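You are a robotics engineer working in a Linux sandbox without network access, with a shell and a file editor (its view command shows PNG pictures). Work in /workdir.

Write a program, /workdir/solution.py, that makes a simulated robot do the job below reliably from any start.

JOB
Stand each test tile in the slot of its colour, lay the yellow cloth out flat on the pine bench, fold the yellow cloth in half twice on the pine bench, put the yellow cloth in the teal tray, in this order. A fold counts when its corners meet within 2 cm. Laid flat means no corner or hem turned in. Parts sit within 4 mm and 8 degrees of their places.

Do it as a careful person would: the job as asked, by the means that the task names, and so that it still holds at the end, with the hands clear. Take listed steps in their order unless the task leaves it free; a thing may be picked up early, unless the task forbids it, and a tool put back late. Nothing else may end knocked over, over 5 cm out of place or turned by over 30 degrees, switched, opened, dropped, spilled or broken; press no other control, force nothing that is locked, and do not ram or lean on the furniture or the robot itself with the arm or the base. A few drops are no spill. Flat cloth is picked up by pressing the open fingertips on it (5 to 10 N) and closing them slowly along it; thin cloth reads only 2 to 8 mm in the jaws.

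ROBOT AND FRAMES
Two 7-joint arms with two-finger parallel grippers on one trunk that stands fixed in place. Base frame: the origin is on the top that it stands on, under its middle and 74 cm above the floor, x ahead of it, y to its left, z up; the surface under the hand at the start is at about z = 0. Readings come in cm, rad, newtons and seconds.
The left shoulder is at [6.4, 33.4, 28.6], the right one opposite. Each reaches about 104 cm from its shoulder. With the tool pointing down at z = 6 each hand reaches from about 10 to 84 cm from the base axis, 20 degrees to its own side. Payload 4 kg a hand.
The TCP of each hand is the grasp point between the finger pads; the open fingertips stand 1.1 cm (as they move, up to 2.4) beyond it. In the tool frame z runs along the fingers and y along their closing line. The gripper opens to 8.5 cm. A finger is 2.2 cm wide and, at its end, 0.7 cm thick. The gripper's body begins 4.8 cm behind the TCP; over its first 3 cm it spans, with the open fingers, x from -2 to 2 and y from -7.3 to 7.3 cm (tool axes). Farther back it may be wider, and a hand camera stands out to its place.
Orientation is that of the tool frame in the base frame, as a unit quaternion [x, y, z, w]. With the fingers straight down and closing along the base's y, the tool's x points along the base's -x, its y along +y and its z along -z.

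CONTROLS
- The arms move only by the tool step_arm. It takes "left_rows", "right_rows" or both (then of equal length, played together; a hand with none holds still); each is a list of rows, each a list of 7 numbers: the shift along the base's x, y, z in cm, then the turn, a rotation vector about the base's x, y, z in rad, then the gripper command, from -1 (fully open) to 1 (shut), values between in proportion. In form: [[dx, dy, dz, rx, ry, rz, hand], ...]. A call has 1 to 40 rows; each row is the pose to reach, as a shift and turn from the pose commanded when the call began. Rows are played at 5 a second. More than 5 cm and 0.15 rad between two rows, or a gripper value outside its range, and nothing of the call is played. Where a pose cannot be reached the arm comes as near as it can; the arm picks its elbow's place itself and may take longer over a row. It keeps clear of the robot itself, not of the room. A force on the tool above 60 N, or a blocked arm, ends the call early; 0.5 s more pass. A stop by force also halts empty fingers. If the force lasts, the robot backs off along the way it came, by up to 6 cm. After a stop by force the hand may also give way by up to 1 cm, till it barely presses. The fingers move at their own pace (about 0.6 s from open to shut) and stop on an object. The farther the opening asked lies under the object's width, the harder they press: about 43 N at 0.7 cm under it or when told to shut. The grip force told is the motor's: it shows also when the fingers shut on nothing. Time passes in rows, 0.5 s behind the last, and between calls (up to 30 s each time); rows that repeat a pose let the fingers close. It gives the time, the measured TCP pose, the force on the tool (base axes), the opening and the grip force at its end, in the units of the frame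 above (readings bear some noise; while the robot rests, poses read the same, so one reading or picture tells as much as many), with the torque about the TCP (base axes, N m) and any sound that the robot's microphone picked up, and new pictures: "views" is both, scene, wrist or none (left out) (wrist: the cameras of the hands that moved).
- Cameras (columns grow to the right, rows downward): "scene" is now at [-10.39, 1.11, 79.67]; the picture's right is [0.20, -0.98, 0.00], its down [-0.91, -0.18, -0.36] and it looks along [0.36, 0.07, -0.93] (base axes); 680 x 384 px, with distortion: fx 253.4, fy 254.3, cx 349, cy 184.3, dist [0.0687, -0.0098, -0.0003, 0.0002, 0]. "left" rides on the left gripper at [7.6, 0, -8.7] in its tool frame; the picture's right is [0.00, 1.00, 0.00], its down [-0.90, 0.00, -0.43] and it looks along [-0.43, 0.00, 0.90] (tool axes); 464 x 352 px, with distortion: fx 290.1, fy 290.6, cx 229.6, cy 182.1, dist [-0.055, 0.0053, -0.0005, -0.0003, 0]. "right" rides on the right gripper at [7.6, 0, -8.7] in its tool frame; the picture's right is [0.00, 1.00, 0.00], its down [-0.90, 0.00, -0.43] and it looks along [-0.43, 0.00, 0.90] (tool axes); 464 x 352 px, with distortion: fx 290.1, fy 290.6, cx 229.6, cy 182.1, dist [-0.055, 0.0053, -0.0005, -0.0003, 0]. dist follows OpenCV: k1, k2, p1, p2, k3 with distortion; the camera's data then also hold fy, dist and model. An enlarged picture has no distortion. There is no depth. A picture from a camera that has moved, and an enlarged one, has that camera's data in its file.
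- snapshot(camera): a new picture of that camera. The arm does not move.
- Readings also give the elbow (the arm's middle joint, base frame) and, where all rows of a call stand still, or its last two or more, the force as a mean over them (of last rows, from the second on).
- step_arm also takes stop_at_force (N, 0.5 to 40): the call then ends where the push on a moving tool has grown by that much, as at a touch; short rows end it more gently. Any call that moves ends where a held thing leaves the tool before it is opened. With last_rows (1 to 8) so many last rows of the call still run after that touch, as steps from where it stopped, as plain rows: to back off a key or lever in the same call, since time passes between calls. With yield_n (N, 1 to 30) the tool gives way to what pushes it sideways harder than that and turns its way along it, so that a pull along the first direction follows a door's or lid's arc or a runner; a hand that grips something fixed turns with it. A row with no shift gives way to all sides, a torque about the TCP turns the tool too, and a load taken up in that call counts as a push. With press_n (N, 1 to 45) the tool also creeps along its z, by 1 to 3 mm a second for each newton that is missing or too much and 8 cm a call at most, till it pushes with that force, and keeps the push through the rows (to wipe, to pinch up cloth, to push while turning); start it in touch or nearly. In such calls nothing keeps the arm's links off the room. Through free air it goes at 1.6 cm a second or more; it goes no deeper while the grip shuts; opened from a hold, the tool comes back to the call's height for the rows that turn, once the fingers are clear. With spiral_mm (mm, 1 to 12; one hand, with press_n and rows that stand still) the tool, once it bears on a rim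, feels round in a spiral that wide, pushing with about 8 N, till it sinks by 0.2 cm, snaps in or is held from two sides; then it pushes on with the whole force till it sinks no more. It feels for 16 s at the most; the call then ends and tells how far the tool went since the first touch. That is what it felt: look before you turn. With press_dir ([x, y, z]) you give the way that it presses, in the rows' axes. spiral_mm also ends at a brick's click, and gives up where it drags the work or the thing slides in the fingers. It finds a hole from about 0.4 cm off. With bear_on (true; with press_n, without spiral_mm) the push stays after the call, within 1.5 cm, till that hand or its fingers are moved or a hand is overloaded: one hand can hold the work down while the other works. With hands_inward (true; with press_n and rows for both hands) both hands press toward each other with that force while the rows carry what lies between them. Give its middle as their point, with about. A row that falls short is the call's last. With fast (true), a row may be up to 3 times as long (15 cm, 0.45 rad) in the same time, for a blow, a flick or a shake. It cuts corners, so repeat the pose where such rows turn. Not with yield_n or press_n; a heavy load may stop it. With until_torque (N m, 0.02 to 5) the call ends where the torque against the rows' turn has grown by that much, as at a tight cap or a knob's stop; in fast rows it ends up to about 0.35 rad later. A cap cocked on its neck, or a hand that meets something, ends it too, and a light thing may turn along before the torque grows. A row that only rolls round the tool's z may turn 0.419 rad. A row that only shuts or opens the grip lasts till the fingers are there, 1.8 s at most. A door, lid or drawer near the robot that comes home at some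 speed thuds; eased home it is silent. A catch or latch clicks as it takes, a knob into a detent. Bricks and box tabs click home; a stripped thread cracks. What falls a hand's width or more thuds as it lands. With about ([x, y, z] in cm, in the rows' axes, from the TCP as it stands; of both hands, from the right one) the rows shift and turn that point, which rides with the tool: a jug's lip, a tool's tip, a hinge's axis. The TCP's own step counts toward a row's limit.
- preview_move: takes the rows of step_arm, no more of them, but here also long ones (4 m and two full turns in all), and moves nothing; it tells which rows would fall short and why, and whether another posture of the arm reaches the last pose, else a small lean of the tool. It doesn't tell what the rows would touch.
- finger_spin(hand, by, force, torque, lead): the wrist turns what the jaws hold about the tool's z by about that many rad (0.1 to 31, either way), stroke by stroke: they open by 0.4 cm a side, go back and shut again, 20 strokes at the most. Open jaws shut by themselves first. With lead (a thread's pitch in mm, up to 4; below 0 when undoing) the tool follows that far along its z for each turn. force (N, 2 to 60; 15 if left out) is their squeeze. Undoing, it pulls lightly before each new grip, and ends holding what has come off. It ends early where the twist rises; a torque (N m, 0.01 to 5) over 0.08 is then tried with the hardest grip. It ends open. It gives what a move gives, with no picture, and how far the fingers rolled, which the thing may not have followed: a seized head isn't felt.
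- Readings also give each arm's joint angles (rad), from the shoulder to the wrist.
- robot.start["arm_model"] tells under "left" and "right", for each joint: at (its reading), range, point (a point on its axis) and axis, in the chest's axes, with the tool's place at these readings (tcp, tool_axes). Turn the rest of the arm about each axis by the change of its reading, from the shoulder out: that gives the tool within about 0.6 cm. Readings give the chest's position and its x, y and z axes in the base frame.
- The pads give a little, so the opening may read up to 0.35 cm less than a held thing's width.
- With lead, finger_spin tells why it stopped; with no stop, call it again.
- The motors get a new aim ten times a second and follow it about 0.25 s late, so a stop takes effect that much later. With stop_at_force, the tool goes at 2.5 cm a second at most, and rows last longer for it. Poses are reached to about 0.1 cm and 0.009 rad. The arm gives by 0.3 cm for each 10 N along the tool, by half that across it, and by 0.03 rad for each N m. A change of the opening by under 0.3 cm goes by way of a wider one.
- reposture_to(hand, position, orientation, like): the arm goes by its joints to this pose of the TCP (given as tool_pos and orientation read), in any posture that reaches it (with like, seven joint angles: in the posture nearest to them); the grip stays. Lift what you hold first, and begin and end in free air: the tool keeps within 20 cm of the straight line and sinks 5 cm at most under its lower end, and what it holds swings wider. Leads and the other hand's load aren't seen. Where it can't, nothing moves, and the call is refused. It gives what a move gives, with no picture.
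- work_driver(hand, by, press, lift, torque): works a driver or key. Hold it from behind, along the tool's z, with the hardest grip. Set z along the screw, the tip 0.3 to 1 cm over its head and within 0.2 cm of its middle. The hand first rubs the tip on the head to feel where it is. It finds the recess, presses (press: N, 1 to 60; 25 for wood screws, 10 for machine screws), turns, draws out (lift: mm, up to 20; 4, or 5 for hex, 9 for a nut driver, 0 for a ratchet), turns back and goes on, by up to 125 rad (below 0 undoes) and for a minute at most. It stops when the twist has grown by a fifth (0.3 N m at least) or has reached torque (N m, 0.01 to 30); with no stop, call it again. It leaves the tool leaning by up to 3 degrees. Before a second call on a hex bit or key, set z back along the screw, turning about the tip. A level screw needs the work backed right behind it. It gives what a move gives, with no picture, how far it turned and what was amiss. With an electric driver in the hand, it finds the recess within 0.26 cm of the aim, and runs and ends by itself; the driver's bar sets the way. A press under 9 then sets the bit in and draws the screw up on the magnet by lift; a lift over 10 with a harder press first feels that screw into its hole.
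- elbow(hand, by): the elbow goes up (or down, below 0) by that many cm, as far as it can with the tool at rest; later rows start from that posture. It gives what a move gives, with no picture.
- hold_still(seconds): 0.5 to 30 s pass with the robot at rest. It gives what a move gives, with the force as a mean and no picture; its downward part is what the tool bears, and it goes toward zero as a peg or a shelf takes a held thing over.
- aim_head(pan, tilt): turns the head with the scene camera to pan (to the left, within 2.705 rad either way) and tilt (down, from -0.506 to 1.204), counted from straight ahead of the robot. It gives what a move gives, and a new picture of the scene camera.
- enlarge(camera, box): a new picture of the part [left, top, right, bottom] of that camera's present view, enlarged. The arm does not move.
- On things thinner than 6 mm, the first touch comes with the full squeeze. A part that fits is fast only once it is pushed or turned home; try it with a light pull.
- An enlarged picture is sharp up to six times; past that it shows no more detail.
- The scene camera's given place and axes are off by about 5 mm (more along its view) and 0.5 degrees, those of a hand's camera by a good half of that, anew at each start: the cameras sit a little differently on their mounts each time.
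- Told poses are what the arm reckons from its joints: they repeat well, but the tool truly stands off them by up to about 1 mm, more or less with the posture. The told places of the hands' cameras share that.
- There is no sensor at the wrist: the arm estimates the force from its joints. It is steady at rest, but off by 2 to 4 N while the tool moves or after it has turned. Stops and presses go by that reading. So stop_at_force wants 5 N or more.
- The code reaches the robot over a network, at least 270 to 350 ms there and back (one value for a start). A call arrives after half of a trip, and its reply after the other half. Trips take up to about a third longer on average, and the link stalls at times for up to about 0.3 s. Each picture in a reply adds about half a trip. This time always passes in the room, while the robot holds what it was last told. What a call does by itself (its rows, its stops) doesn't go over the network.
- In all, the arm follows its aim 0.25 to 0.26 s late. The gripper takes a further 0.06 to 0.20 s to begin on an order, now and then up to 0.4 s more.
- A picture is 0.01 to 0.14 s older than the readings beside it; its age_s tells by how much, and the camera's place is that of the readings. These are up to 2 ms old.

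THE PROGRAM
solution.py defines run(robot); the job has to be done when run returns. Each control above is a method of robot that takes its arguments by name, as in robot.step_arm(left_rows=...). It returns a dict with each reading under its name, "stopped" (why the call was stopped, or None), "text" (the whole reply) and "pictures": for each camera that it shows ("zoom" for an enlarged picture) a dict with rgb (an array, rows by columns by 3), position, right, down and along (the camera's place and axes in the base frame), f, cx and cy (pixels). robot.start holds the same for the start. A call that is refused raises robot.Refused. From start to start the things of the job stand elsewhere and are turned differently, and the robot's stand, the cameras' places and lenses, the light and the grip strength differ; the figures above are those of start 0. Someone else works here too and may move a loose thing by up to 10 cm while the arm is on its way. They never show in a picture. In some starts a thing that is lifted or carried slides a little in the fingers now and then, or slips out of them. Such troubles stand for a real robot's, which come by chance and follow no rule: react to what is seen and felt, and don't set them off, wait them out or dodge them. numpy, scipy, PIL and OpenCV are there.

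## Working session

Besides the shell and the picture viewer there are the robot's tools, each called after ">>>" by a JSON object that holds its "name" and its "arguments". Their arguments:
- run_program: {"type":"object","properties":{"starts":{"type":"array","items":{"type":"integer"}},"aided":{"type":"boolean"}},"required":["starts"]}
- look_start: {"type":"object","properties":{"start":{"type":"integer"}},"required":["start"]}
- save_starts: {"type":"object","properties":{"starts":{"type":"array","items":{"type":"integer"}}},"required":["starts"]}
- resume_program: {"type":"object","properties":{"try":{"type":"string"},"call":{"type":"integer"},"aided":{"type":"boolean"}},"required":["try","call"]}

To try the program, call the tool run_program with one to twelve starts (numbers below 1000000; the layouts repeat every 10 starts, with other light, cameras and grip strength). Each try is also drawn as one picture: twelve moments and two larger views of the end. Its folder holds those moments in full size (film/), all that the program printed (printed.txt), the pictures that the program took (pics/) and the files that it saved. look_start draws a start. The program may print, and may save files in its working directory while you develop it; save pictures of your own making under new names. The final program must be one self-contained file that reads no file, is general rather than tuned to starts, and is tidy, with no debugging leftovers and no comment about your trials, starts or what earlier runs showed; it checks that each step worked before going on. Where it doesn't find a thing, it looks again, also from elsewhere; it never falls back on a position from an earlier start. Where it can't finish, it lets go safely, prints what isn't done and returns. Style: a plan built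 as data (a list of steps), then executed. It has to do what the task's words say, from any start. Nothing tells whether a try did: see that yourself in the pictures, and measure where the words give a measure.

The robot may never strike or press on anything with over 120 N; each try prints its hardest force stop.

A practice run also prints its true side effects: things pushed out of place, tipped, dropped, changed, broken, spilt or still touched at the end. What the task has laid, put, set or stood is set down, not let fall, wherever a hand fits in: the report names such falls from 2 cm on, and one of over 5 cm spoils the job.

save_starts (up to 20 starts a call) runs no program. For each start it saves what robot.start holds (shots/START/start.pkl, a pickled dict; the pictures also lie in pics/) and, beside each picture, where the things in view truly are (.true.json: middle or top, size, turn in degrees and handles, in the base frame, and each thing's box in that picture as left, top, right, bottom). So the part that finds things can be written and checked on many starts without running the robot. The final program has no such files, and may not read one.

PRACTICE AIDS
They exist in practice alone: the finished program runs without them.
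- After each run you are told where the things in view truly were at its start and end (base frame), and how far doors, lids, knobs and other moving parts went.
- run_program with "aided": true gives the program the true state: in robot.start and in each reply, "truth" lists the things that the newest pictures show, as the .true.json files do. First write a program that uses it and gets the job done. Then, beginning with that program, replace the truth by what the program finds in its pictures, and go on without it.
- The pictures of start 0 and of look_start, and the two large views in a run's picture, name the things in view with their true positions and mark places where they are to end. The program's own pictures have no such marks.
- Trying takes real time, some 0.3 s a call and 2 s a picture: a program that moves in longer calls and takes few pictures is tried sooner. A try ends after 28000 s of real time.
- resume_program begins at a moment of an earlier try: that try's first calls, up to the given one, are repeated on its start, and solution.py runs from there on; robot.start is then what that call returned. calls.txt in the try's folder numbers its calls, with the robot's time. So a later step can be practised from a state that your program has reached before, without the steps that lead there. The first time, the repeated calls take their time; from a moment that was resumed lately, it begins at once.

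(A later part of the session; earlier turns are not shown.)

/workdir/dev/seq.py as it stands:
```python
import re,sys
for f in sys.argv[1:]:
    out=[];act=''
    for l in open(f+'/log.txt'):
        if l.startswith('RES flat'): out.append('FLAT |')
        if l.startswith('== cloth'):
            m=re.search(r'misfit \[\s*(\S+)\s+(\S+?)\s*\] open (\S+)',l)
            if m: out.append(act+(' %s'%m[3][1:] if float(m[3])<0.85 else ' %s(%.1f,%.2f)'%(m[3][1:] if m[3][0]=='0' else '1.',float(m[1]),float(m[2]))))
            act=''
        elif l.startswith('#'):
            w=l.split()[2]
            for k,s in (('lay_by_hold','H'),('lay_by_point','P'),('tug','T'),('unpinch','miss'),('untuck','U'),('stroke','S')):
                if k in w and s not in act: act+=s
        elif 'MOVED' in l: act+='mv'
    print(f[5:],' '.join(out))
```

>>> {"name": "run_program", "arguments": {"starts": [24,25,26,27,28,29,30,31,32,33,34,35], "aided": true}}

```text
start 24: the program ran to its end; ended at 583 s after 188 calls; force stops 0; side effects: none; picture: runs/038_start24/film.png
truly, at the start (base frame, cm): curing rest middle [37.9, -75.7, 2.3], turned 92.0 degrees; green test tile middle [35.6, -88.8, 3.9], turned 92.0 degrees; red test tile middle [46.8, -88.4, 3.9], turned 92.0 degrees; cream test tile middle [30.0, -89.1, 3.9], turned 92.0 degrees; blue test tile middle [41.2, -88.6, 3.9], turned 92.0 degrees; yellow cloth middle [23.9, -29.1, 1.7], its own corners [[25.1, -27.3, 1.4], [36.3, -29.6, 1.0], [19.9, -35.1, 0.1], [12.4, -24.5, 0.1]], 28% lying open; pine bench top [17.0, -39.2, 0.0], turned -90.0 degrees; linen tray top [45.7, -32.9, 0.4], turned 88.0 degrees; curing leaflet middle [5.8, -74.9, 13.3], turned 104.0 degrees; blue work shorts middle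 [40.1, 1.9, 3.4], its own corners (two of the hem, then the upper outer ends) [[44.7, 0.9, 0.1], [43.8, 13.8, 0.1], [33.4, 13.7, 0.6], [30.8, -1.1, 0.2]], the middle of its top edge [38.1, 9.5, 0.1], 18% lying open; curing board middle [38.2, -81.7, 0.5], turned 92.0 degrees; teal tray middle [45.7, -32.9, 1.3], turned 88.0 degrees
truly, at the end (base frame, cm): curing rest middle [37.9, -75.7, 2.3], turned 92.0 degrees; yellow cloth middle [25.1, -31.2, 0.3], its own corners [[33.7, -48.3, 0.1], [18.1, -35.0, 0.3], [15.6, -17.0, 0.1], [40.2, -22.8, 2.1]], 84% lying open; pine bench top [17.0, -39.2, 0.0], turned -90.0 degrees; linen tray top [45.5, -57.0, 0.4], turned 90.0 degrees; curing leaflet middle [5.8, -74.9, 13.3], turned 104.0 degrees; blue work shorts middle [40.1, 1.9, 3.3], its own corners (two of the hem, then the upper outer ends) [[44.7, 0.9, 0.1], [43.8, 13.8, 0.1], [33.4, 13.8, 0.6], [30.8, -1.1, 0.2]], the middle of its top edge [38.1, 9.5, 0.1], 18% lying open; teal tray middle [45.5, -57.0, 1.3], turned 90.0 degrees; curing board middle [38.2, -81.7, 0.5], turned 92.0 degrees
Could not lay the cloth out flat: time cap.
Not done: lay the cloth out flat; fold the cloth in half; fold the cloth in half again; slide the tray back; put the cloth in the tray.

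start 25: the program ran to its end; ended at 589 s after 176 calls; force stops 0; side effects: none; picture: runs/038_start25/film.png
truly, at the start (base frame, cm): curing rest middle [42.7, -63.4, 2.3], turned 60.0 degrees; green test tile middle [33.7, -73.3, 3.9], turned 60.0 degrees; red test tile middle [43.4, -78.9, 3.9], turned 60.0 degrees; cream test tile middle [28.9, -70.4, 3.9], turned 60.0 degrees; blue test tile middle [38.5, -76.1, 3.9], turned 60.0 degrees; yellow cloth middle [23.9, -14.1, 1.7], its own corners [[25.1, -12.3, 1.4], [36.3, -14.5, 0.9], [19.9, -20.1, 0.1], [12.4, -9.5, 0.1]], 28% lying open; pine bench top [17.0, -24.2, 0.0], turned -90.0 degrees; linen tray top [45.5, -18.0, 0.4], turned 90.0 degrees; curing leaflet middle [9.7, -67.9, 13.3], turned 94.0 degrees; curing board middle [39.7, -68.6, 0.5], turned 60.0 degrees; teal tray middle [45.5, -18.0, 1.3], turned 90.0 degrees; blue work shorts middle [40.1, 16.9, 3.4], its own corners (two of the hem, then the upper outer ends) [[44.7, 15.9, 0.1], [43.8, 28.8, 0.1], [33.4, 28.7, 0.6], [30.8, 13.9, 0.2]], the middle of its top edge [38.1, 24.5, 0.1], 18% lying open
truly, at the end (base frame, cm): curing rest middle [42.7, -63.4, 2.3], turned 60.0 degrees; cream test tile middle [28.9, -70.4, 3.9], turned 60.0 degrees; yellow cloth middle [40.6, -10.3, 0.3], its own corners [[47.5, -23.9, 0.1], [26.4, -6.5, 0.1], [26.2, -6.3, 0.1], [46.1, -23.3, 0.9]], 50% lying open; pine bench top [17.0, -24.2, 0.0], turned -90.0 degrees; linen tray top [45.4, -39.9, 0.4], turned 90.0 degrees; blue work shorts middle [40.6, 17.2, 3.2], its own corners (two of the hem, then the upper outer ends) [[44.7, 15.9, 0.1], [43.7, 29.1, 0.1], [33.3, 28.7, 0.6], [30.8, 13.9, 0.2]], the middle of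 its top edge [38.1, 24.6, 0.1], 18% lying open; teal tray middle [45.4, -39.9, 1.3], turned 90.0 degrees
Could not fold the cloth in half again: the fingers do not get hold of the cloth.
Could not fold the cloth in half again: time cap.
Not done: fold the cloth in half again; slide the tray back; put the cloth in the tray.

start 26: the program ran to its end; ended at 579 s after 189 calls; force stops 0; side effects: none; picture: runs/038_start26/film.png
truly, at the start (base frame, cm): curing rest middle [41.9, -60.8, 2.3], turned 88.0 degrees; green test tile middle [38.6, -73.7, 3.9], turned 88.0 degrees; red test tile middle [49.8, -74.1, 3.9], turned 88.0 degrees; cream test tile middle [33.0, -73.5, 3.9], turned 88.0 degrees; blue test tile middle [44.2, -73.9, 3.9], turned 88.0 degrees; yellow cloth middle [23.9, -14.1, 1.7], its own corners [[25.1, -12.3, 1.4], [36.4, -14.5, 0.9], [19.9, -20.1, 0.1], [12.4, -9.5, 0.1]], 28% lying open; pine bench top [17.0, -24.2, 0.0], turned -90.0 degrees; linen tray top [45.5, -18.0, 0.4], turned 90.0 degrees; curing leaflet middle [13.5, -63.6, 13.3], turned 87.0 degrees; teal tray middle [45.5, -18.0, 1.3], turned 90.0 degrees; curing board middle [41.7, -66.8, 0.5], turned 88.0 degrees; blue work shorts middle [40.1, 16.9, 3.4], its own corners (two of the hem, then the upper outer ends) [[44.7, 15.9, 0.1], [43.8, 28.8, 0.1], [33.4, 28.7, 0.6], [30.8, 13.9, 0.2]], the middle of its top edge [38.1, 24.5, 0.1], 18% lying open
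truly, at the end (base frame, cm): curing rest middle [41.9, -60.8, 2.3], turned 88.0 degrees; yellow cloth middle [40.9, -12.3, 0.2], its own corners [[28.8, 2.9, 0.3], [52.0, -3.3, 0.1], [52.8, -27.5, 0.6], [25.8, -24.1, 0.1]], 99% lying open; pine bench top [17.0, -24.2, 0.0], turned -90.0 degrees; linen tray top [45.9, -40.0, 0.4], turned 95.0 degrees; teal tray middle [45.9, -40.0, 1.3], turned 95.0 degrees; blue work shorts middle [40.1, 16.9, 3.4], its own corners (two of the hem, then the upper outer ends) [[44.7, 15.9, 0.1], [43.8, 28.8, 0.1], [33.4, 28.7, 0.6], [30.8, 13.9, 0.2]], the middle of its top edge [38.1, 24.5, 0.1], 18% lying open; curing board middle [41.7, -66.8, 0.5], turned 88.0 degrees
Could not lay the cloth out flat: time cap.
Not done: lay the cloth out flat; fold the cloth in half; fold the cloth in half again; slide the tray back; put the cloth in the tray.

start 27: the program ran to its end; ended at 568 s after 196 calls; force stops 0; side effects: none; picture: runs/038_start27/film.png
truly, at the start (base frame, cm): curing rest middle [39.8, -63.8, 2.3], turned 96.0 degrees; green test tile middle [38.4, -77.0, 3.9], turned 96.0 degrees; red test tile middle [49.5, -75.8, 3.9], turned 96.0 degrees; cream test tile middle [32.8, -77.6, 3.9], turned 96.0 degrees; blue test tile middle [43.9, -76.4, 3.9], turned 96.0 degrees; yellow cloth middle [23.9, -14.1, 1.7], its own corners [[25.1, -12.3, 1.4], [36.3, -14.5, 0.9], [19.9, -20.1, 0.1], [12.4, -9.5, 0.1]], 28% lying open; pine bench top [17.0, -24.2, 0.0], turned -90.0 degrees; linen tray top [46.8, -17.4, 0.4], turned 92.0 degrees; curing leaflet middle [7.5, -63.2, 13.3], turned 80.0 degrees; curing board middle [40.4, -69.7, 0.5], turned 96.0 degrees; teal tray middle [46.8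, -17.4, 1.3], turned 92.0 degrees; blue work shorts middle [40.1, 16.9, 3.4], its own corners (two of the hem, then the upper outer ends) [[44.7, 15.9, 0.1], [43.8, 28.8, 0.1], [33.4, 28.7, 0.6], [30.8, 13.9, 0.2]], the middle of its top edge [38.1, 24.5, 0.1], 18% lying open
truly, at the end (base frame, cm): curing rest middle [39.8, -63.8, 2.3], turned 96.0 degrees; red test tile middle [49.5, -75.8, 3.9], turned 96.0 degrees; blue test tile middle [43.9, -76.4, 3.9], turned 96.0 degrees; yellow cloth middle [44.7, -15.4, 0.5], its own corners [[28.5, -9.4, 0.1], [52.5, 0.2, 0.1], [51.2, -15.7, 0.1], [36.6, -21.8, 0.5]], 64% lying open; pine bench top [17.0, -24.2, 0.0], turned -90.0 degrees; linen tray top [46.8, -43.3, 0.4], turned 90.0 degrees; teal tray middle [46.8, -43.3, 1.3], turned 90.0 degrees; blue work shorts middle [40.3, 17.0, 3.3], its own corners (two of the hem, then the upper outer ends) [[44.7, 15.9, 0.1], [43.8, 28.8, 0.1], [33.4, 28.7, 0.6], [30.8, 13.9, 0.2]], the middle of its top edge [38.1, 24.5, 0.1], 18% lying open; curing board middle [40.4, -69.7, 0.5], turned 96.0 degrees
Could not fold the cloth in half again: the cloth does not lie square.
Could not lay the cloth out flat: time cap.
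Not done: lay the cloth out flat; fold the cloth in half; fold the cloth in half again; slide the tray back; put the cloth in the tray.

start 28: the program ran to its end; ended at 423 s after 121 calls; force stops 0; side effects: none; picture: runs/038_start28/film.png
truly, at the start (base frame, cm): curing rest middle [38.5, -77.0, 2.3], turned 88.0 degrees; green test tile middle [35.3, -90.0, 3.9], turned 88.0 degrees; red test tile middle [46.5, -90.3, 3.9], turned 88.0 degrees; cream test tile middle [29.7, -89.8, 3.9], turned 88.0 degrees; blue test tile middle [40.9, -90.1, 3.9], turned 88.0 degrees; yellow cloth middle [23.9, -29.1, 1.7], its own corners [[25.1, -27.3, 1.4], [36.5, -29.5, 0.9], [19.9, -35.1, 0.1], [12.4, -24.5, 0.1]], 28% lying open; pine bench top [17.0, -39.2, 0.0], turned -90.0 degrees; linen tray top [45.9, -34.2, 0.4], turned 93.0 degrees; curing leaflet middle [3.4, -68.5, 13.3], turned 105.0 degrees; blue work shorts middle [40.1, 1.9, 3.4], its own corners (two of the hem, then the upper outer ends) [[44.7, 0.9, 0.1], [43.8, 13.8, 0.1], [33.4, 13.7, 0.6], [30.8, -1.1, 0.2]], the middle of its top edge [38.1, 9.5, 0.1], 18% lying open; curing board middle [38.3, -83.0, 0.5], turned 88.0 degrees
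truly, at the end (base frame, cm): curing rest middle [38.5, -77.0, 2.3], turned 88.0 degrees; cream test tile middle [29.7, -89.8, 3.9], turned 88.0 degrees; yellow cloth middle [46.5, -34.4, 0.9], its own corners [[39.8, -40.7, 0.6], [39.7, -40.3, 0.7], [40.2, -41.2, 0.5], [40.6, -40.9, 0.5]], 25% lying open; pine bench top [17.0, -39.2, 0.0], turned -90.0 degrees; linen tray top [47.9, -34.1, 0.4], turned 90.0 degrees; blue work shorts middle [40.3, 2.0, 3.3], its own corners (two of the hem, then the upper outer ends) [[44.7, 0.9, 0.1], [43.8, 13.8, 0.1], [33.4, 13.7, 0.6], [30.8, -1.1, 0.2]], the middle of its top edge [38.1, 9.5, 0.1], 18% lying open; folded blue shorts middle [33.9, 44.5, 2.4], turned 91.0 degrees; folded blue shorts middle [34.7, 44.8, 0.8], turned 89.0 degrees; teal tray middle [47.9, -34.1, 1.3], turned 90.0 degrees
The job is done.

start 29: the program ran to its end; ended at 518 s after 158 calls; force stops 0; side effects: none; picture: runs/038_start29/film.png
truly, at the start (base frame, cm): curing rest middle [38.6, -63.2, 2.3], turned 84.0 degrees; green test tile middle [34.4, -75.8, 3.9], turned 84.0 degrees; red test tile middle [45.5, -77.1, 3.9], turned 84.0 degrees; cream test tile middle [28.8, -75.2, 3.9], turned 84.0 degrees; blue test tile middle [39.9, -76.4, 3.9], turned 84.0 degrees; yellow cloth middle [23.9, -14.1, 1.7], its own corners [[25.1, -12.3, 1.4], [36.3, -14.5, 0.9], [19.9, -20.1, 0.1], [12.4, -9.5, 0.1]], 28% lying open; pine bench top [17.0, -24.2, 0.0], turned -90.0 degrees; linen tray top [46.8, -18.6, 0.4], turned 92.0 degrees; curing leaflet middle [1.6, -63.5, 13.3], turned 71.0 degrees; blue work shorts middle [40.1, 16.9, 3.4], its own corners (two of the hem, then the upper outer ends) [[44.7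, 15.9, 0.1], [43.8, 28.8, 0.1], [33.4, 28.7, 0.6], [30.8, 13.9, 0.2]], the middle of its top edge [38.1, 24.5, 0.1], 18% lying open; teal tray middle [46.8, -18.6, 1.3], turned 92.0 degrees; curing board middle [37.9, -69.2, 0.5], turned 84.0 degrees
truly, at the end (base frame, cm): curing rest middle [38.6, -63.2, 2.3], turned 84.0 degrees; cream test tile middle [28.8, -75.2, 3.9], turned 84.0 degrees; yellow cloth middle [46.9, -19.1, 0.7], its own corners [[40.7, -25.8, 0.6], [41.1, -25.6, 0.5], [40.5, -25.5, 1.9], [40.4, -25.2, 0.5]], 27% lying open; pine bench top [17.0, -24.2, 0.0], turned -90.0 degrees; linen tray top [47.7, -18.8, 0.4], turned 90.0 degrees; blue work shorts middle [40.2, 17.0, 3.3], its own corners (two of the hem, then the upper outer ends) [[44.7, 15.9, 0.1], [43.8, 28.9, 0.1], [33.4, 28.7, 0.6], [30.8, 13.9, 0.2]], the middle of its top edge [38.1, 24.5, 0.1], 18% lying open; teal tray middle [47.7, -18.8, 1.3], turned 90.0 degrees; folded blue shorts middle [33.9, 59.5, 2.4], turned 91.0 degrees; folded blue shorts middle [34.7, 59.8, 0.8], turned 89.0 degrees
The job is done.

start 30: the program ran to its end; ended at 581 s after 171 calls; force stops 0; side effects: none; picture: runs/038_start30/film.png
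truly, at the start (base frame, cm): curing rest middle [38.8, -63.7, 2.3], turned 99.0 degrees; green test tile middle [38.0, -77.0, 3.9], turned 99.0 degrees; red test tile middle [49.1, -75.3, 3.9], turned 99.0 degrees; cream test tile middle [32.5, -77.9, 3.9], turned 99.0 degrees; blue test tile middle [43.6, -76.2, 3.9], turned 99.0 degrees; yellow cloth middle [23.9, -14.1, 1.7], its own corners [[25.1, -12.3, 1.4], [36.3, -14.5, 0.9], [19.9, -20.1, 0.1], [12.4, -9.5, 0.1]], 28% lying open; pine bench top [17.0, -24.2, 0.0], turned -90.0 degrees; linen tray top [46.9, -17.4, 0.4], turned 89.0 degrees; curing leaflet middle [3.8, -61.2, 13.3], turned 95.0 degrees; curing board middle [39.7, -69.7, 0.5], turned 99.0 degrees; teal tray middle [46.9, -17.4, 1.3], turned 89.0 degrees; blue work shorts middle [40.1, 16.9, 3.4], its own corners (two of the hem, then the upper outer ends) [[44.7, 15.9, 0.1], [43.8, 28.8, 0.1], [33.4, 28.7, 0.6], [30.8, 13.9, 0.2]], the middle of its top edge [38.1, 24.5, 0.1], 18% lying open
truly, at the end (base frame, cm): curing rest middle [38.8, -63.7, 2.3], turned 99.0 degrees; yellow cloth middle [39.3, -12.5, 0.3], its own corners [[24.8, -9.6, 0.2], [46.9, -25.5, 0.3], [44.4, -25.0, 0.2], [25.0, -9.5, 0.5]], 51% lying open; pine bench top [17.0, -24.2, 0.0], turned -90.0 degrees; linen tray top [46.8, -43.5, 0.4], turned 90.0 degrees; blue work shorts middle [40.3, 17.0, 3.3], its own corners (two of the hem, then the upper outer ends) [[44.7, 15.9, 0.1], [43.8, 28.8, 0.1], [33.4, 28.7, 0.6], [30.8, 13.9, 0.2]], the middle of its top edge [38.1, 24.5, 0.1], 18% lying open; teal tray middle [46.8, -43.5, 1.3], turned 90.0 degrees
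Could not fold the cloth in half again: time cap.
Not done: fold the cloth in half again; slide the tray back; put the cloth in the tray.

start 31: the program ran to its end; ended at 364 s after 111 calls; force stops 0; side effects: none; picture: runs/038_start31/film.png
truly, at the start (base frame, cm): curing rest middle [37.5, -77.3, 2.3], turned 85.0 degrees; green test tile middle [33.5, -90.0, 3.9], turned 85.0 degrees; red test tile middle [44.6, -91.0, 3.9], turned 85.0 degrees; cream test tile middle [27.9, -89.4, 3.9], turned 85.0 degrees; blue test tile middle [39.1, -90.5, 3.9], turned 85.0 degrees; yellow cloth middle [23.9, -29.1, 1.7], its own corners [[25.1, -27.3, 1.4], [36.3, -29.5, 0.9], [19.9, -35.1, 0.1], [12.4, -24.5, 0.1]], 28% lying open; pine bench top [17.0, -39.2, 0.0], turned -90.0 degrees; linen tray top [46.8, -30.9, 0.4], turned 93.0 degrees; curing leaflet middle [9.1, -81.9, 13.3], turned 91.0 degrees; blue work shorts middle [40.1, 1.9, 3.4], its own corners (two of the hem, then the upper outer ends) [[44.7, 0.9, 0.1], [43.8, 13.8, 0.1], [33.4, 13.7, 0.6], [30.8, -1.1, 0.2]], the middle of its top edge [38.1, 9.5, 0.1], 18% lying open; curing board middle [36.9, -83.3, 0.5], turned 85.0 degrees
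truly, at the end (base frame, cm): green test tile middle [33.5, -90.0, 3.9], turned 85.0 degrees; cream test tile middle [27.9, -89.4, 3.9], turned 85.0 degrees; yellow cloth middle [47.4, -31.2, 0.7], its own corners [[40.8, -38.0, 0.7], [41.1, -37.3, 0.5], [41.4, -37.7, 0.5], [41.0, -37.8, 0.8]], 26% lying open; pine bench top [17.0, -39.2, 0.0], turned -90.0 degrees; linen tray top [48.3, -30.8, 0.4], turned 90.0 degrees; blue work shorts middle [40.3, 2.0, 3.3], its own corners (two of the hem, then the upper outer ends) [[44.7, 0.9, 0.1], [43.8, 13.9, 0.1], [33.4, 13.7, 0.6], [30.8, -1.1, 0.2]], the middle of its top edge [38.1, 9.5, 0.1], 18% lying open; folded blue shorts middle [33.9, 44.5, 2.4], turned 91.0 degrees; folded blue shorts middle [34.7, 44.8, 0.8], turned 89.0 degrees; teal tray middle [48.3, -30.8, 1.3], turned 90.0 degrees
The job is done.

start 32: the program ran to its end; ended at 278 s after 81 calls; force stops 0; side effects: none; picture: runs/038_start32/film.png
truly, at the start (base frame, cm): curing rest middle [41.4, -61.9, 2.3], turned 82.0 degrees; green test tile middle [36.8, -74.4, 3.9], turned 82.0 degrees; red test tile middle [47.8, -76.0, 3.9], turned 82.0 degrees; cream test tile middle [31.2, -73.6, 3.9], turned 82.0 degrees; blue test tile middle [42.3, -75.2, 3.9], turned 82.0 degrees; yellow cloth middle [23.9, -14.1, 1.7], its own corners [[25.1, -12.3, 1.4], [36.3, -14.5, 0.9], [19.9, -20.1, 0.1], [12.4, -9.5, 0.1]], 28% lying open; pine bench top [17.0, -24.2, 0.0], turned -90.0 degrees; linen tray top [45.5, -18.0, 0.4], turned 90.0 degrees; curing leaflet middle [10.6, -63.7, 13.3], turned 100.0 degrees; teal tray middle [45.5, -18.0, 1.3], turned 90.0 degrees; curing board middle [40.5, -67.9, 0.5], turned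 82.0 degrees; blue work shorts middle [40.1, 16.9, 3.4], its own corners (two of the hem, then the upper outer ends) [[44.7, 15.9, 0.1], [43.8, 28.8, 0.1], [33.4, 28.7, 0.6], [30.8, 13.9, 0.2]], the middle of its top edge [38.1, 24.5, 0.1], 18% lying open
truly, at the end (base frame, cm): curing rest middle [41.4, -61.9, 2.3], turned 82.0 degrees; cream test tile middle [31.2, -73.6, 3.9], turned 82.0 degrees; yellow cloth middle [47.4, -18.2, 0.7], its own corners [[41.4, -24.6, 0.5], [41.4, -24.8, 0.5], [40.9, -24.8, 0.7], [41.0, -24.7, 0.6]], 27% lying open; pine bench top [17.0, -24.2, 0.0], turned -90.0 degrees; linen tray top [48.4, -17.8, 0.4], turned 90.0 degrees; blue work shorts middle [40.4, 17.0, 3.3], its own corners (two of the hem, then the upper outer ends) [[44.7, 15.9, 0.1], [43.8, 28.9, 0.1], [33.4, 28.7, 0.6], [30.8, 13.9, 0.2]], the middle of its top edge [38.1, 24.5, 0.1], 18% lying open; teal tray middle [48.4, -17.8, 1.3], turned 90.0 degrees; folded blue shorts middle [33.9, 59.5, 2.4], turned 91.0 degrees; folded blue shorts middle [34.7, 59.8, 0.8], turned 89.0 degrees
The job is done.

start 33: the program ran to its end; ended at 588 s after 183 calls; force stops 0; side effects: none; picture: runs/038_start33/film.png
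truly, at the start (base frame, cm): curing rest middle [42.1, -60.9, 2.3], turned 88.0 degrees; green test tile middle [38.8, -73.8, 3.9], turned 88.0 degrees; red test tile middle [50.0, -74.2, 3.9], turned 88.0 degrees; cream test tile middle [33.2, -73.6, 3.9], turned 88.0 degrees; blue test tile middle [44.4, -74.0, 3.9], turned 88.0 degrees; yellow cloth middle [23.9, -14.1, 1.7], its own corners [[25.1, -12.3, 1.4], [36.3, -14.5, 0.9], [19.9, -20.1, 0.1], [12.4, -9.5, 0.1]], 28% lying open; pine bench top [17.0, -24.2, 0.0], turned -90.0 degrees; linen tray top [47.2, -14.5, 0.4], turned 89.0 degrees; curing leaflet middle [8.7, -62.9, 13.3], turned 109.0 degrees; curing board middle [41.9, -66.9, 0.5], turned 88.0 degrees; teal tray middle [47.2, -14.5, 1.3], turned 89.0 degrees; blue work shorts middle [40.1, 16.9, 3.4], its own corners (two of the hem, then the upper outer ends) [[44.7, 15.9, 0.1], [43.8, 28.8, 0.1], [33.4, 28.7, 0.6], [30.8, 13.9, 0.2]], the middle of its top edge [38.1, 24.5, 0.1], 18% lying open
truly, at the end (base frame, cm): curing rest middle [42.1, -60.9, 2.3], turned 88.0 degrees; yellow cloth middle [39.6, -11.2, 0.3], its own corners [[42.5, -24.2, 0.4], [26.4, -6.6, 0.2], [25.4, -6.6, 0.1], [46.3, -24.7, 0.1]], 51% lying open; pine bench top [17.0, -24.2, 0.0], turned -90.0 degrees; linen tray top [47.0, -42.5, 0.4], turned 89.0 degrees; blue work shorts middle [40.3, 17.1, 3.3], its own corners (two of the hem, then the upper outer ends) [[44.7, 15.9, 0.1], [43.8, 28.9, 0.1], [33.4, 28.7, 0.6], [30.8, 13.9, 0.2]], the middle of its top edge [38.1, 24.5, 0.1], 18% lying open; teal tray middle [47.0, -42.5, 1.3], turned 89.0 degrees
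Could not fold the cloth in half again: time cap.
Not done: fold the cloth in half again; slide the tray back; put the cloth in the tray.

start 34: the program ran to its end; ended at 565 s after 180 calls; force stops 0; side effects: none; picture: runs/038_start34/film.png
truly, at the start (base frame, cm): curing rest middle [37.9, -75.8, 2.3], turned 92.0 degrees; green test tile middle [35.6, -88.8, 3.9], turned 92.0 degrees; red test tile middle [46.8, -88.4, 3.9], turned 92.0 degrees; cream test tile middle [30.0, -89.1, 3.9], turned 92.0 degrees; blue test tile middle [41.2, -88.6, 3.9], turned 92.0 degrees; yellow cloth middle [23.9, -29.1, 1.7], its own corners [[25.1, -27.3, 1.4], [36.3, -29.6, 1.0], [19.9, -35.1, 0.1], [12.4, -24.5, 0.1]], 28% lying open; pine bench top [17.0, -39.2, 0.0], turned -90.0 degrees; linen tray top [45.7, -33.0, 0.4], turned 88.0 degrees; curing leaflet middle [5.8, -74.9, 13.3], turned 104.0 degrees; blue work shorts middle [40.1, 1.9, 3.4], its own corners (two of the hem, then the upper outer ends) [[44.7, 0.9, 0.1], [43.8, 13.8, 0.1], [33.4, 13.7, 0.6], [30.8, -1.1, 0.2]], the middle of its top edge [38.1, 9.5, 0.1], 18% lying open; curing board middle [38.1, -81.7, 0.5], turned 92.0 degrees
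truly, at the end (base frame, cm): curing rest middle [37.9, -75.8, 2.3], turned 92.0 degrees; green test tile middle [35.6, -88.8, 3.9], turned 92.0 degrees; cream test tile middle [30.0, -89.1, 3.9], turned 92.0 degrees; yellow cloth middle [41.0, -27.4, 0.1], its own corners [[26.8, -14.0, 0.1], [27.6, -41.1, 0.1], [55.0, -41.1, 0.1], [53.2, -14.5, 1.1]], 100% lying open; pine bench top [17.0, -39.2, 0.0], turned -90.0 degrees; linen tray top [45.6, -57.0, 0.4], turned 90.0 degrees; teal tray middle [45.6, -57.0, 1.3], turned 90.0 degrees; blue work shorts middle [40.1, 1.9, 3.4], its own corners (two of the hem, then the upper outer ends) [[44.7, 0.9, 0.1], [43.8, 13.8, 0.1], [33.4, 13.7, 0.6], [30.8, -1.1, 0.2]], the middle of its top edge [38.1, 9.5, 0.1], 18% lying open; curing board middle [38.1, -81.7, 0.5], turned 92.0 degrees
Could not lay the cloth out flat: time cap.
Not done: lay the cloth out flat; fold the cloth in half; fold the cloth in half again; slide the tray back; put the cloth in the tray.

start 35: the program ran to its end; ended at 570 s after 176 calls; force stops 0; side effects: none; picture: runs/038_start35/film.png
truly, at the start (base frame, cm): curing rest middle [42.7, -63.4, 2.3], turned 60.0 degrees; green test tile middle [33.7, -73.3, 3.9], turned 60.0 degrees; red test tile middle [43.4, -78.9, 3.9], turned 60.0 degrees; cream test tile middle [28.9, -70.4, 3.9], turned 60.0 degrees; blue test tile middle [38.5, -76.1, 3.9], turned 60.0 degrees; yellow cloth middle [23.9, -14.1, 1.7], its own corners [[25.1, -12.3, 1.4], [36.3, -14.5, 0.9], [19.9, -20.1, 0.1], [12.4, -9.5, 0.1]], 28% lying open; pine bench top [17.0, -24.2, 0.0], turned -90.0 degrees; linen tray top [45.5, -18.0, 0.4], turned 90.0 degrees; curing leaflet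 middle [9.7, -67.9, 13.3], turned 94.0 degrees; teal tray middle [45.5, -18.0, 1.3], turned 90.0 degrees; curing board middle [39.7, -68.6, 0.5], turned 60.0 degrees; blue work shorts middle [40.1, 16.9, 3.4], its own corners (two of the hem, then the upper outer ends) [[44.7, 15.9, 0.1], [43.8, 28.8, 0.1], [33.4, 28.7, 0.6], [30.8, 13.9, 0.2]], the middle of its top edge [38.1, 24.5, 0.1], 18% lying open
truly, at the end (base frame, cm): curing rest middle [42.7, -63.4, 2.3], turned 60.0 degrees; red test tile middle [43.4, -78.9, 3.9], turned 60.0 degrees; cream test tile middle [28.9, -70.4, 3.9], turned 60.0 degrees; yellow cloth middle [25.4, -15.2, 1.0], its own corners [[14.8, -3.9, 0.7], [33.6, -10.9, 0.1], [23.7, -30.5, 0.4], [24.5, -13.3, 2.2]], 39% lying open; pine bench top [17.0, -24.2, 0.0], turned -90.0 degrees; linen tray top [48.6, -40.1, 0.4], turned 90.0 degrees; blue work shorts middle [40.6, 17.2, 3.2], its own corners (two of the hem, then the upper outer ends) [[44.7, 15.9, 0.1], [43.7, 29.1, 0.1], [33.3, 28.7, 0.6], [30.8, 13.9, 0.2]], the middle of its top edge [38.1, 24.6, 0.1], 18% lying open; teal tray middle [48.6, -40.1, 1.3], turned 90.0 degrees; curing leaflet middle [9.7, -67.9, 13.3], turned 94.0 degrees; curing board middle [39.7, -68.6, 0.5], turned 60.0 degrees
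Could not put the cloth in the tray: the fingers do not get hold of the folded cloth.
Could not lay the cloth out flat: time cap.
Not done: lay the cloth out flat; fold the cloth in half; fold the cloth in half again; slide the tray back; put the cloth in the tray.
```

```bash
cd /workdir; for n in 24 25 26 27 28 29 30 31 32 33 34 35; do echo "== $n $(grep VARIANT runs/038_start$n/log.txt)"; grep "^RES" runs/038_start$n/log.txt | grep -v "find the\|free the\|slide the\|time cap" | cut -c5-125; done; python3 dev/seq.py runs/038_start* | cut -c1-700
```

```text
== 24 VARIANT 5.0
flat 17 578.0 open 0.84 sides [20.5, 18.2, 25.4, 26.5] diag 36.2 25.4 z [0.1, 0.3, 0.1, 2.0]
== 25 VARIANT 5.0
flat 9 242.2 open 0.98 sides [26.3, 27.3, 27.6, 27.0] diag 38.9 37.6 z [0.1, 0.4, 0.1, 0.3]
fold1 283.5 top-bottom R,L [[-0.2, 0.4], [0.0, 0.9]] open 0.52 sides [27.1, 0.9, 27.5, 0.5] d
fold2 FAILED Askew('the fingers do not get hold of the cloth')
fold2 458.8 spread 26.8 BO BI TI TO [[10.3, -7.4, 0.1], [9.9, -7.5, 0.1], [-9.0, 6.6, 0.1], [-11.3, 8.5, 0.1]]
flat 20 514.8 open 0.98 sides [26.7, 27.2, 27.2, 26.7] diag 38.4 37.8 z [0.1, 0.3, 0.1, 0.1]
fold1 556.6 top-bottom R,L [[-0.2, 0.4], [0.1, 0.5]] open 0.52 sides [27.2, 0.5, 27.2, 0.9] d
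fold2 583.6 spread 27.6 BO BI TI TO [[9.5, -8.3, 0.9], [10.9, -8.9, 0.1], [-10.2, 8.5, 0.1], [-10.4, 8.7, 0.1]]
== 26 VARIANT 4.4
flat 21 574.0 open 0.99 sides [24.0, 24.2, 27.2, 27.2] diag 38.7 33.5 z [0.3, 0.1, 0.6, 0.1]
== 27 VARIANT 5.0
flat 7 181.5 open 0.98 sides [26.1, 27.3, 27.7, 26.8] diag 38.5 37.8 z [0.2, 0.1, 0.1, 0.6]
fold1 221.1 top-bottom R,L [[-1.4, 2.0], [0.1, 0.8]] open 0.51 sides [26.7, 2.4, 27.9, 0.9] d
fold2 FAILED Askew('the cloth does not lie square')
fold2 258.9 spread 3.6 BO BI TI TO [[1.7, -1.2, 0.2], [-1.0, 0.7, 0.1], [-1.1, 1.0, 0.1], [0.4, -0.6, 0.4]]
flat 22 564.1 open 0.64 sides [25.8, 16.0, 15.8, 14.8] diag 23.6 27.1 z [0.1, 0.1, 0.1, 0.5]
== 28 VARIANT 4.4
flat 10 280.4 open 1.00 sides [27.6, 27.1, 27.3, 27.8] diag 39.1 38.5 z [0.3, 0.7, 0.1, 0.1]
fold1 320.3 top-bottom R,L [[-0.1, 0.3], [-0.4, -0.1]] open 0.52 sides [27.7, 0.4, 27.3, 0.3] d
fold2 363.4 spread 1.8 BO BI TI TO [[0.6, -0.3, 0.1], [-0.4, 0.1, 0.2], [-0.6, 0.8, 0.3], [0.4, -0.6, 0.1]]
stow 417.3 spread 1.1 BO BI TI TO [[0.5, -0.1, 0.5], [-0.3, 0.1, 0.6], [-0.4, 0.5, 0.7], [0.1, -0.4, 0.5]] corners off tr
== 29 VARIANT 5.0
flat 12 315.3 open 0.99 sides [27.5, 26.7, 27.0, 26.6] diag 38.5 37.7 z [0.3, 0.1, 0.4, 1.0]
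fold1 363.5 top-bottom R,L [[0.2, 0.7], [-0.5, -0.0]] open 0.51 sides [0.7, 26.6, 1.3, 27.3] d
fold2 462.9 spread 1.6 BO BI TI TO [[0.8, -0.2, 0.1], [-0.1, -0.1, 0.1], [-0.6, 0.5, 0.1], [-0.1, -0.2, 1.3]]
stow 513.0 spread 1.5 BO BI TI TO [[0.4, -0.1, 0.5], [0.0, -0.3, 0.6], [-0.3, 0.3, 0.5], [-0.2, 0.0, 1.9]] corners off tr
== 30 VARIANT 5.0
flat 15 431.3 open 1.00 sides [27.7, 27.1, 27.1, 27.6] diag 38.7 38.8 z [0.1, 0.1, 0.1, 0.5]
fold1 472.9 top-bottom R,L [[-0.1, 0.2], [-0.1, -0.2]] open 0.53 sides [27.6, 0.2, 27.3, 0.6] d
fold2 576.1 spread 27.2 BO BI TI TO [[9.1, -7.6, 0.2], [11.6, -8.1, 0.3], [-10.5, 7.8, 0.2], [-10.3, 7.9, 0.5]]
== 31 VARIANT 4.4
flat 9 229.9 open 0.99 sides [27.1, 27.5, 26.7, 26.8] diag 37.8 38.6 z [0.1, 0.1, 0.2, 0.2]
fold1 265.9 top-bottom R,L [[-0.2, 0.2], [0.0, 0.0]] open 0.52 sides [27.3, 0.5, 27.1, 0.1] d
fold2 308.1 spread 1.7 BO BI TI TO [[1.0, -0.2, 0.1], [-0.5, 0.7, 0.1], [-0.5, -0.3, 0.3], [0.0, -0.2, 0.4]]
stow 358.7 spread 0.8 BO BI TI TO [[0.3, 0.0, 0.5], [0.0, 0.4, 0.5], [-0.3, -0.3, 0.7], [-0.1, -0.1, 0.8]] corners off tr
== 32 VARIANT 4.4
flat 5 143.6 open 0.98 sides [27.2, 27.4, 27.0, 27.0] diag 38.2 38.6 z [0.1, 0.1, 0.1, 0.1]
fold1 184.8 top-bottom R,L [[-0.2, -0.4], [-0.1, 0.2]] open 0.52 sides [0.5, 27.6, 0.2, 27.0] d
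fold2 221.7 spread 1.2 BO BI TI TO [[0.5, -0.3, 0.1], [-0.1, 0.3, 0.2], [-0.5, 0.3, 0.3], [0.0, -0.4, 0.3]]
stow 272.2 spread 0.6 BO BI TI TO [[0.2, -0.1, 0.5], [0.2, 0.1, 0.5], [-0.2, 0.0, 0.6], [-0.3, -0.1, 0.7]] corners off tr
== 33 VARIANT 5.0
flat 19 513.7 open 0.96 sides [26.2, 25.7, 26.9, 26.8] diag 38.6 36.1 z [0.4, 0.1, 0.4, 1.8]
fold1 554.3 top-bottom R,L [[-0.1, -0.3], [0.4, -0.6]] open 0.52 sides [27.3, 0.7, 27.5, 0.4] d
fold2 583.1 spread 27.6 BO BI TI TO [[7.3, -8.7, 0.4], [11.1, -9.2, 0.1], [-9.8, 8.9, 0.1], [-8.8, 8.9, 0.2]]
== 34 VARIANT 5.0
flat 21 560.6 open 1.00 sides [27.1, 27.4, 26.7, 26.4] diag 39.1 36.9 z [0.1, 0.1, 0.1, 1.1]
== 35 VARIANT 5.0
flat 11 255.8 open 0.95 sides [26.7, 26.7, 27.1, 27.0] diag 38.3 37.7 z [0.6, 0.3, 0.1, 0.1]
fold1 298.6 top-bottom R,L [[-0.9, -0.3], [-0.1, -0.3]] open 0.51 sides [1.0, 26.9, 0.4, 26.9] d
fold2 375.4 spread 4.2 BO BI TI TO [[-0.2, -0.4, 0.1], [-0.7, 1.1, 0.2], [-1.1, -1.8, 0.1], [2.0, 1.0, 0.3]]
stow FAILED Askew('the fingers do not get hold of the folded cloth')
stow 469.7 spread 3.5 BO BI TI TO [[-0.1, -0.4, 0.1], [-0.5, 1.1, 0.2], [-1.0, -1.6, 0.2], [1.5, 0.9, 0.3]] corners off t
flat 24 565.5 open 0.39 sides [20.1, 22.0, 17.3, 13.6] diag 28.1 9.6 z [0.7, 0.1, 0.4, 2.2]
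038_start24  .28 P .36  .36 miss .36 H .39 H .36 H .34 P .46 H .36 H .49 H .37 H .48 H .52 H .48 H .37 miss .39 H .78 FLAT | FLAT |
038_start25  .28 miss .30 P .40 P .34  .34 P .46 H .78 T .94(0.9,0.32) T .98(0.6,0.14) FLAT |  .98(0.5,0.17)  .52  .52 miss .51 miss .51 miss .50 miss .49 miss .49 miss .49 H .82 T .98(0.7,0.13) FLAT |  .98(0.7,0.13)  .52  .52
038_start26  .28 P .29  .29 P .42 H .69 H .66 H .70 H .60 H .70 H .84 T .92(1.5,0.38) T .97(1.7,0.10) U .94(2.4,0.35) U .93(2.3,0.21) T .96(1.7,0.12) U .97(2.3,0.09) U .94(3.0,0.45) T .93(3.2,0.30) U .87(2.1,0.24) H .95(3.3,0.29) T .98(2.6,0.22) FLAT | FLAT |
038_start27  .28 P .30  .30 H .70 H .76 T .91(1.2,0.36) T .98(0.9,0.24) FLAT |  .98(0.9,0.23)  .51  .51  .28  .28 P .28 H .46 H .53  .53 H .49 H .42 H .40 miss .39 miss .42 H .63 FLAT | FLAT |
038_start28  .28 P .44  .44 H .64 H .85(1.4,0.55) T .92(0.9,0.20) T .97(0.8,0.13) U .95(1.7,0.29) U .98(0.8,0.19) T 1.(0.4,0.12) FLAT |  1.(0.3,0.10)  .52  .52  .27  .27  .27  .25
038_start29  .28 P .47  .47 H .58 H .62 miss .61 H .83 T .84 T .96(3.0,0.50) U .96(3.1,0.52) T .92(3.0,0.53) T .99(0.9,0.09) FLAT |  .99(0.7,0.12)  .51  .51 miss .51 miss .49  .26  .26  .26  .27
038_start30  .28 P .31  .31 miss .31 P .30 P .56 H .44 H .62 H .74 H .86(2.3,0.48) T .97(1.6,0.57) T .95(0.3,0.23) U .98(0.9,0.15) U .95(1.1,0.31) T 1.(0.3,0.07) FLAT |  1.(0.5,0.10)  .53  .53 miss .52 miss .51
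038_start31  .28 P .34  .34 H .66 H .86(1.4,0.36) T .94(1.1,0.47) T .94(0.8,0.50) U .93(0.9,0.49) T .99(0.7,0.18) FLAT |  .99(0.8,0.19)  .52  .52  .29  .29  .29  .26
038_start32  .28 P .42  .42 H .86(0.6,0.52) T .98(0.6,0.09) FLAT |  .98(0.7,0.12)  .52  .52  .28  .28  .28  .27
038_start33  .28 P .28  .28 H .38 P .40 miss .41 H .44 P .41 H .64 H .79 T .91(3.1,0.37) T .92(2.8,0.23) U .91(2.8,0.21) U .87(2.9,0.40) T .90(2.5,0.21) U .87(2.6,0.20) T .97(2.5,0.16) T .99(2.6,0.10) U .96(0.7,0.21) FLAT |  .96(0.7,0.20)  .52  .52
038_start34  .28 P .37 P .40  .40 H .73 H .71 H .73 H .66 H .75 T .85(2.1,0.22) T .81 H .80 T .92(2.9,0.50) T .92(1.4,0.23) U .92(1.7,0.27) T .95(2.3,0.38) T .94(1.1,0.22) U .94(1.6,0.29) T .98(1.4,0.09) T 1.(1.2,0.09) T 1.(1.3,0.10) FLAT | FLAT |
038_start35  .28 P .34  .34 H .50 H .81 T .88(1.7,0.45) T .91(2.7,0.34) U .86(1.6,0.46) T .95(2.4,0.36) T .93(2.2,0.39) T .95(0.9,0.25) FLAT |  .95(0.9,0.22)  .51  .51 miss .50  .28  .28  .28  .28  .28  .28  .28  .28 P .39 FLAT | FLAT |
```

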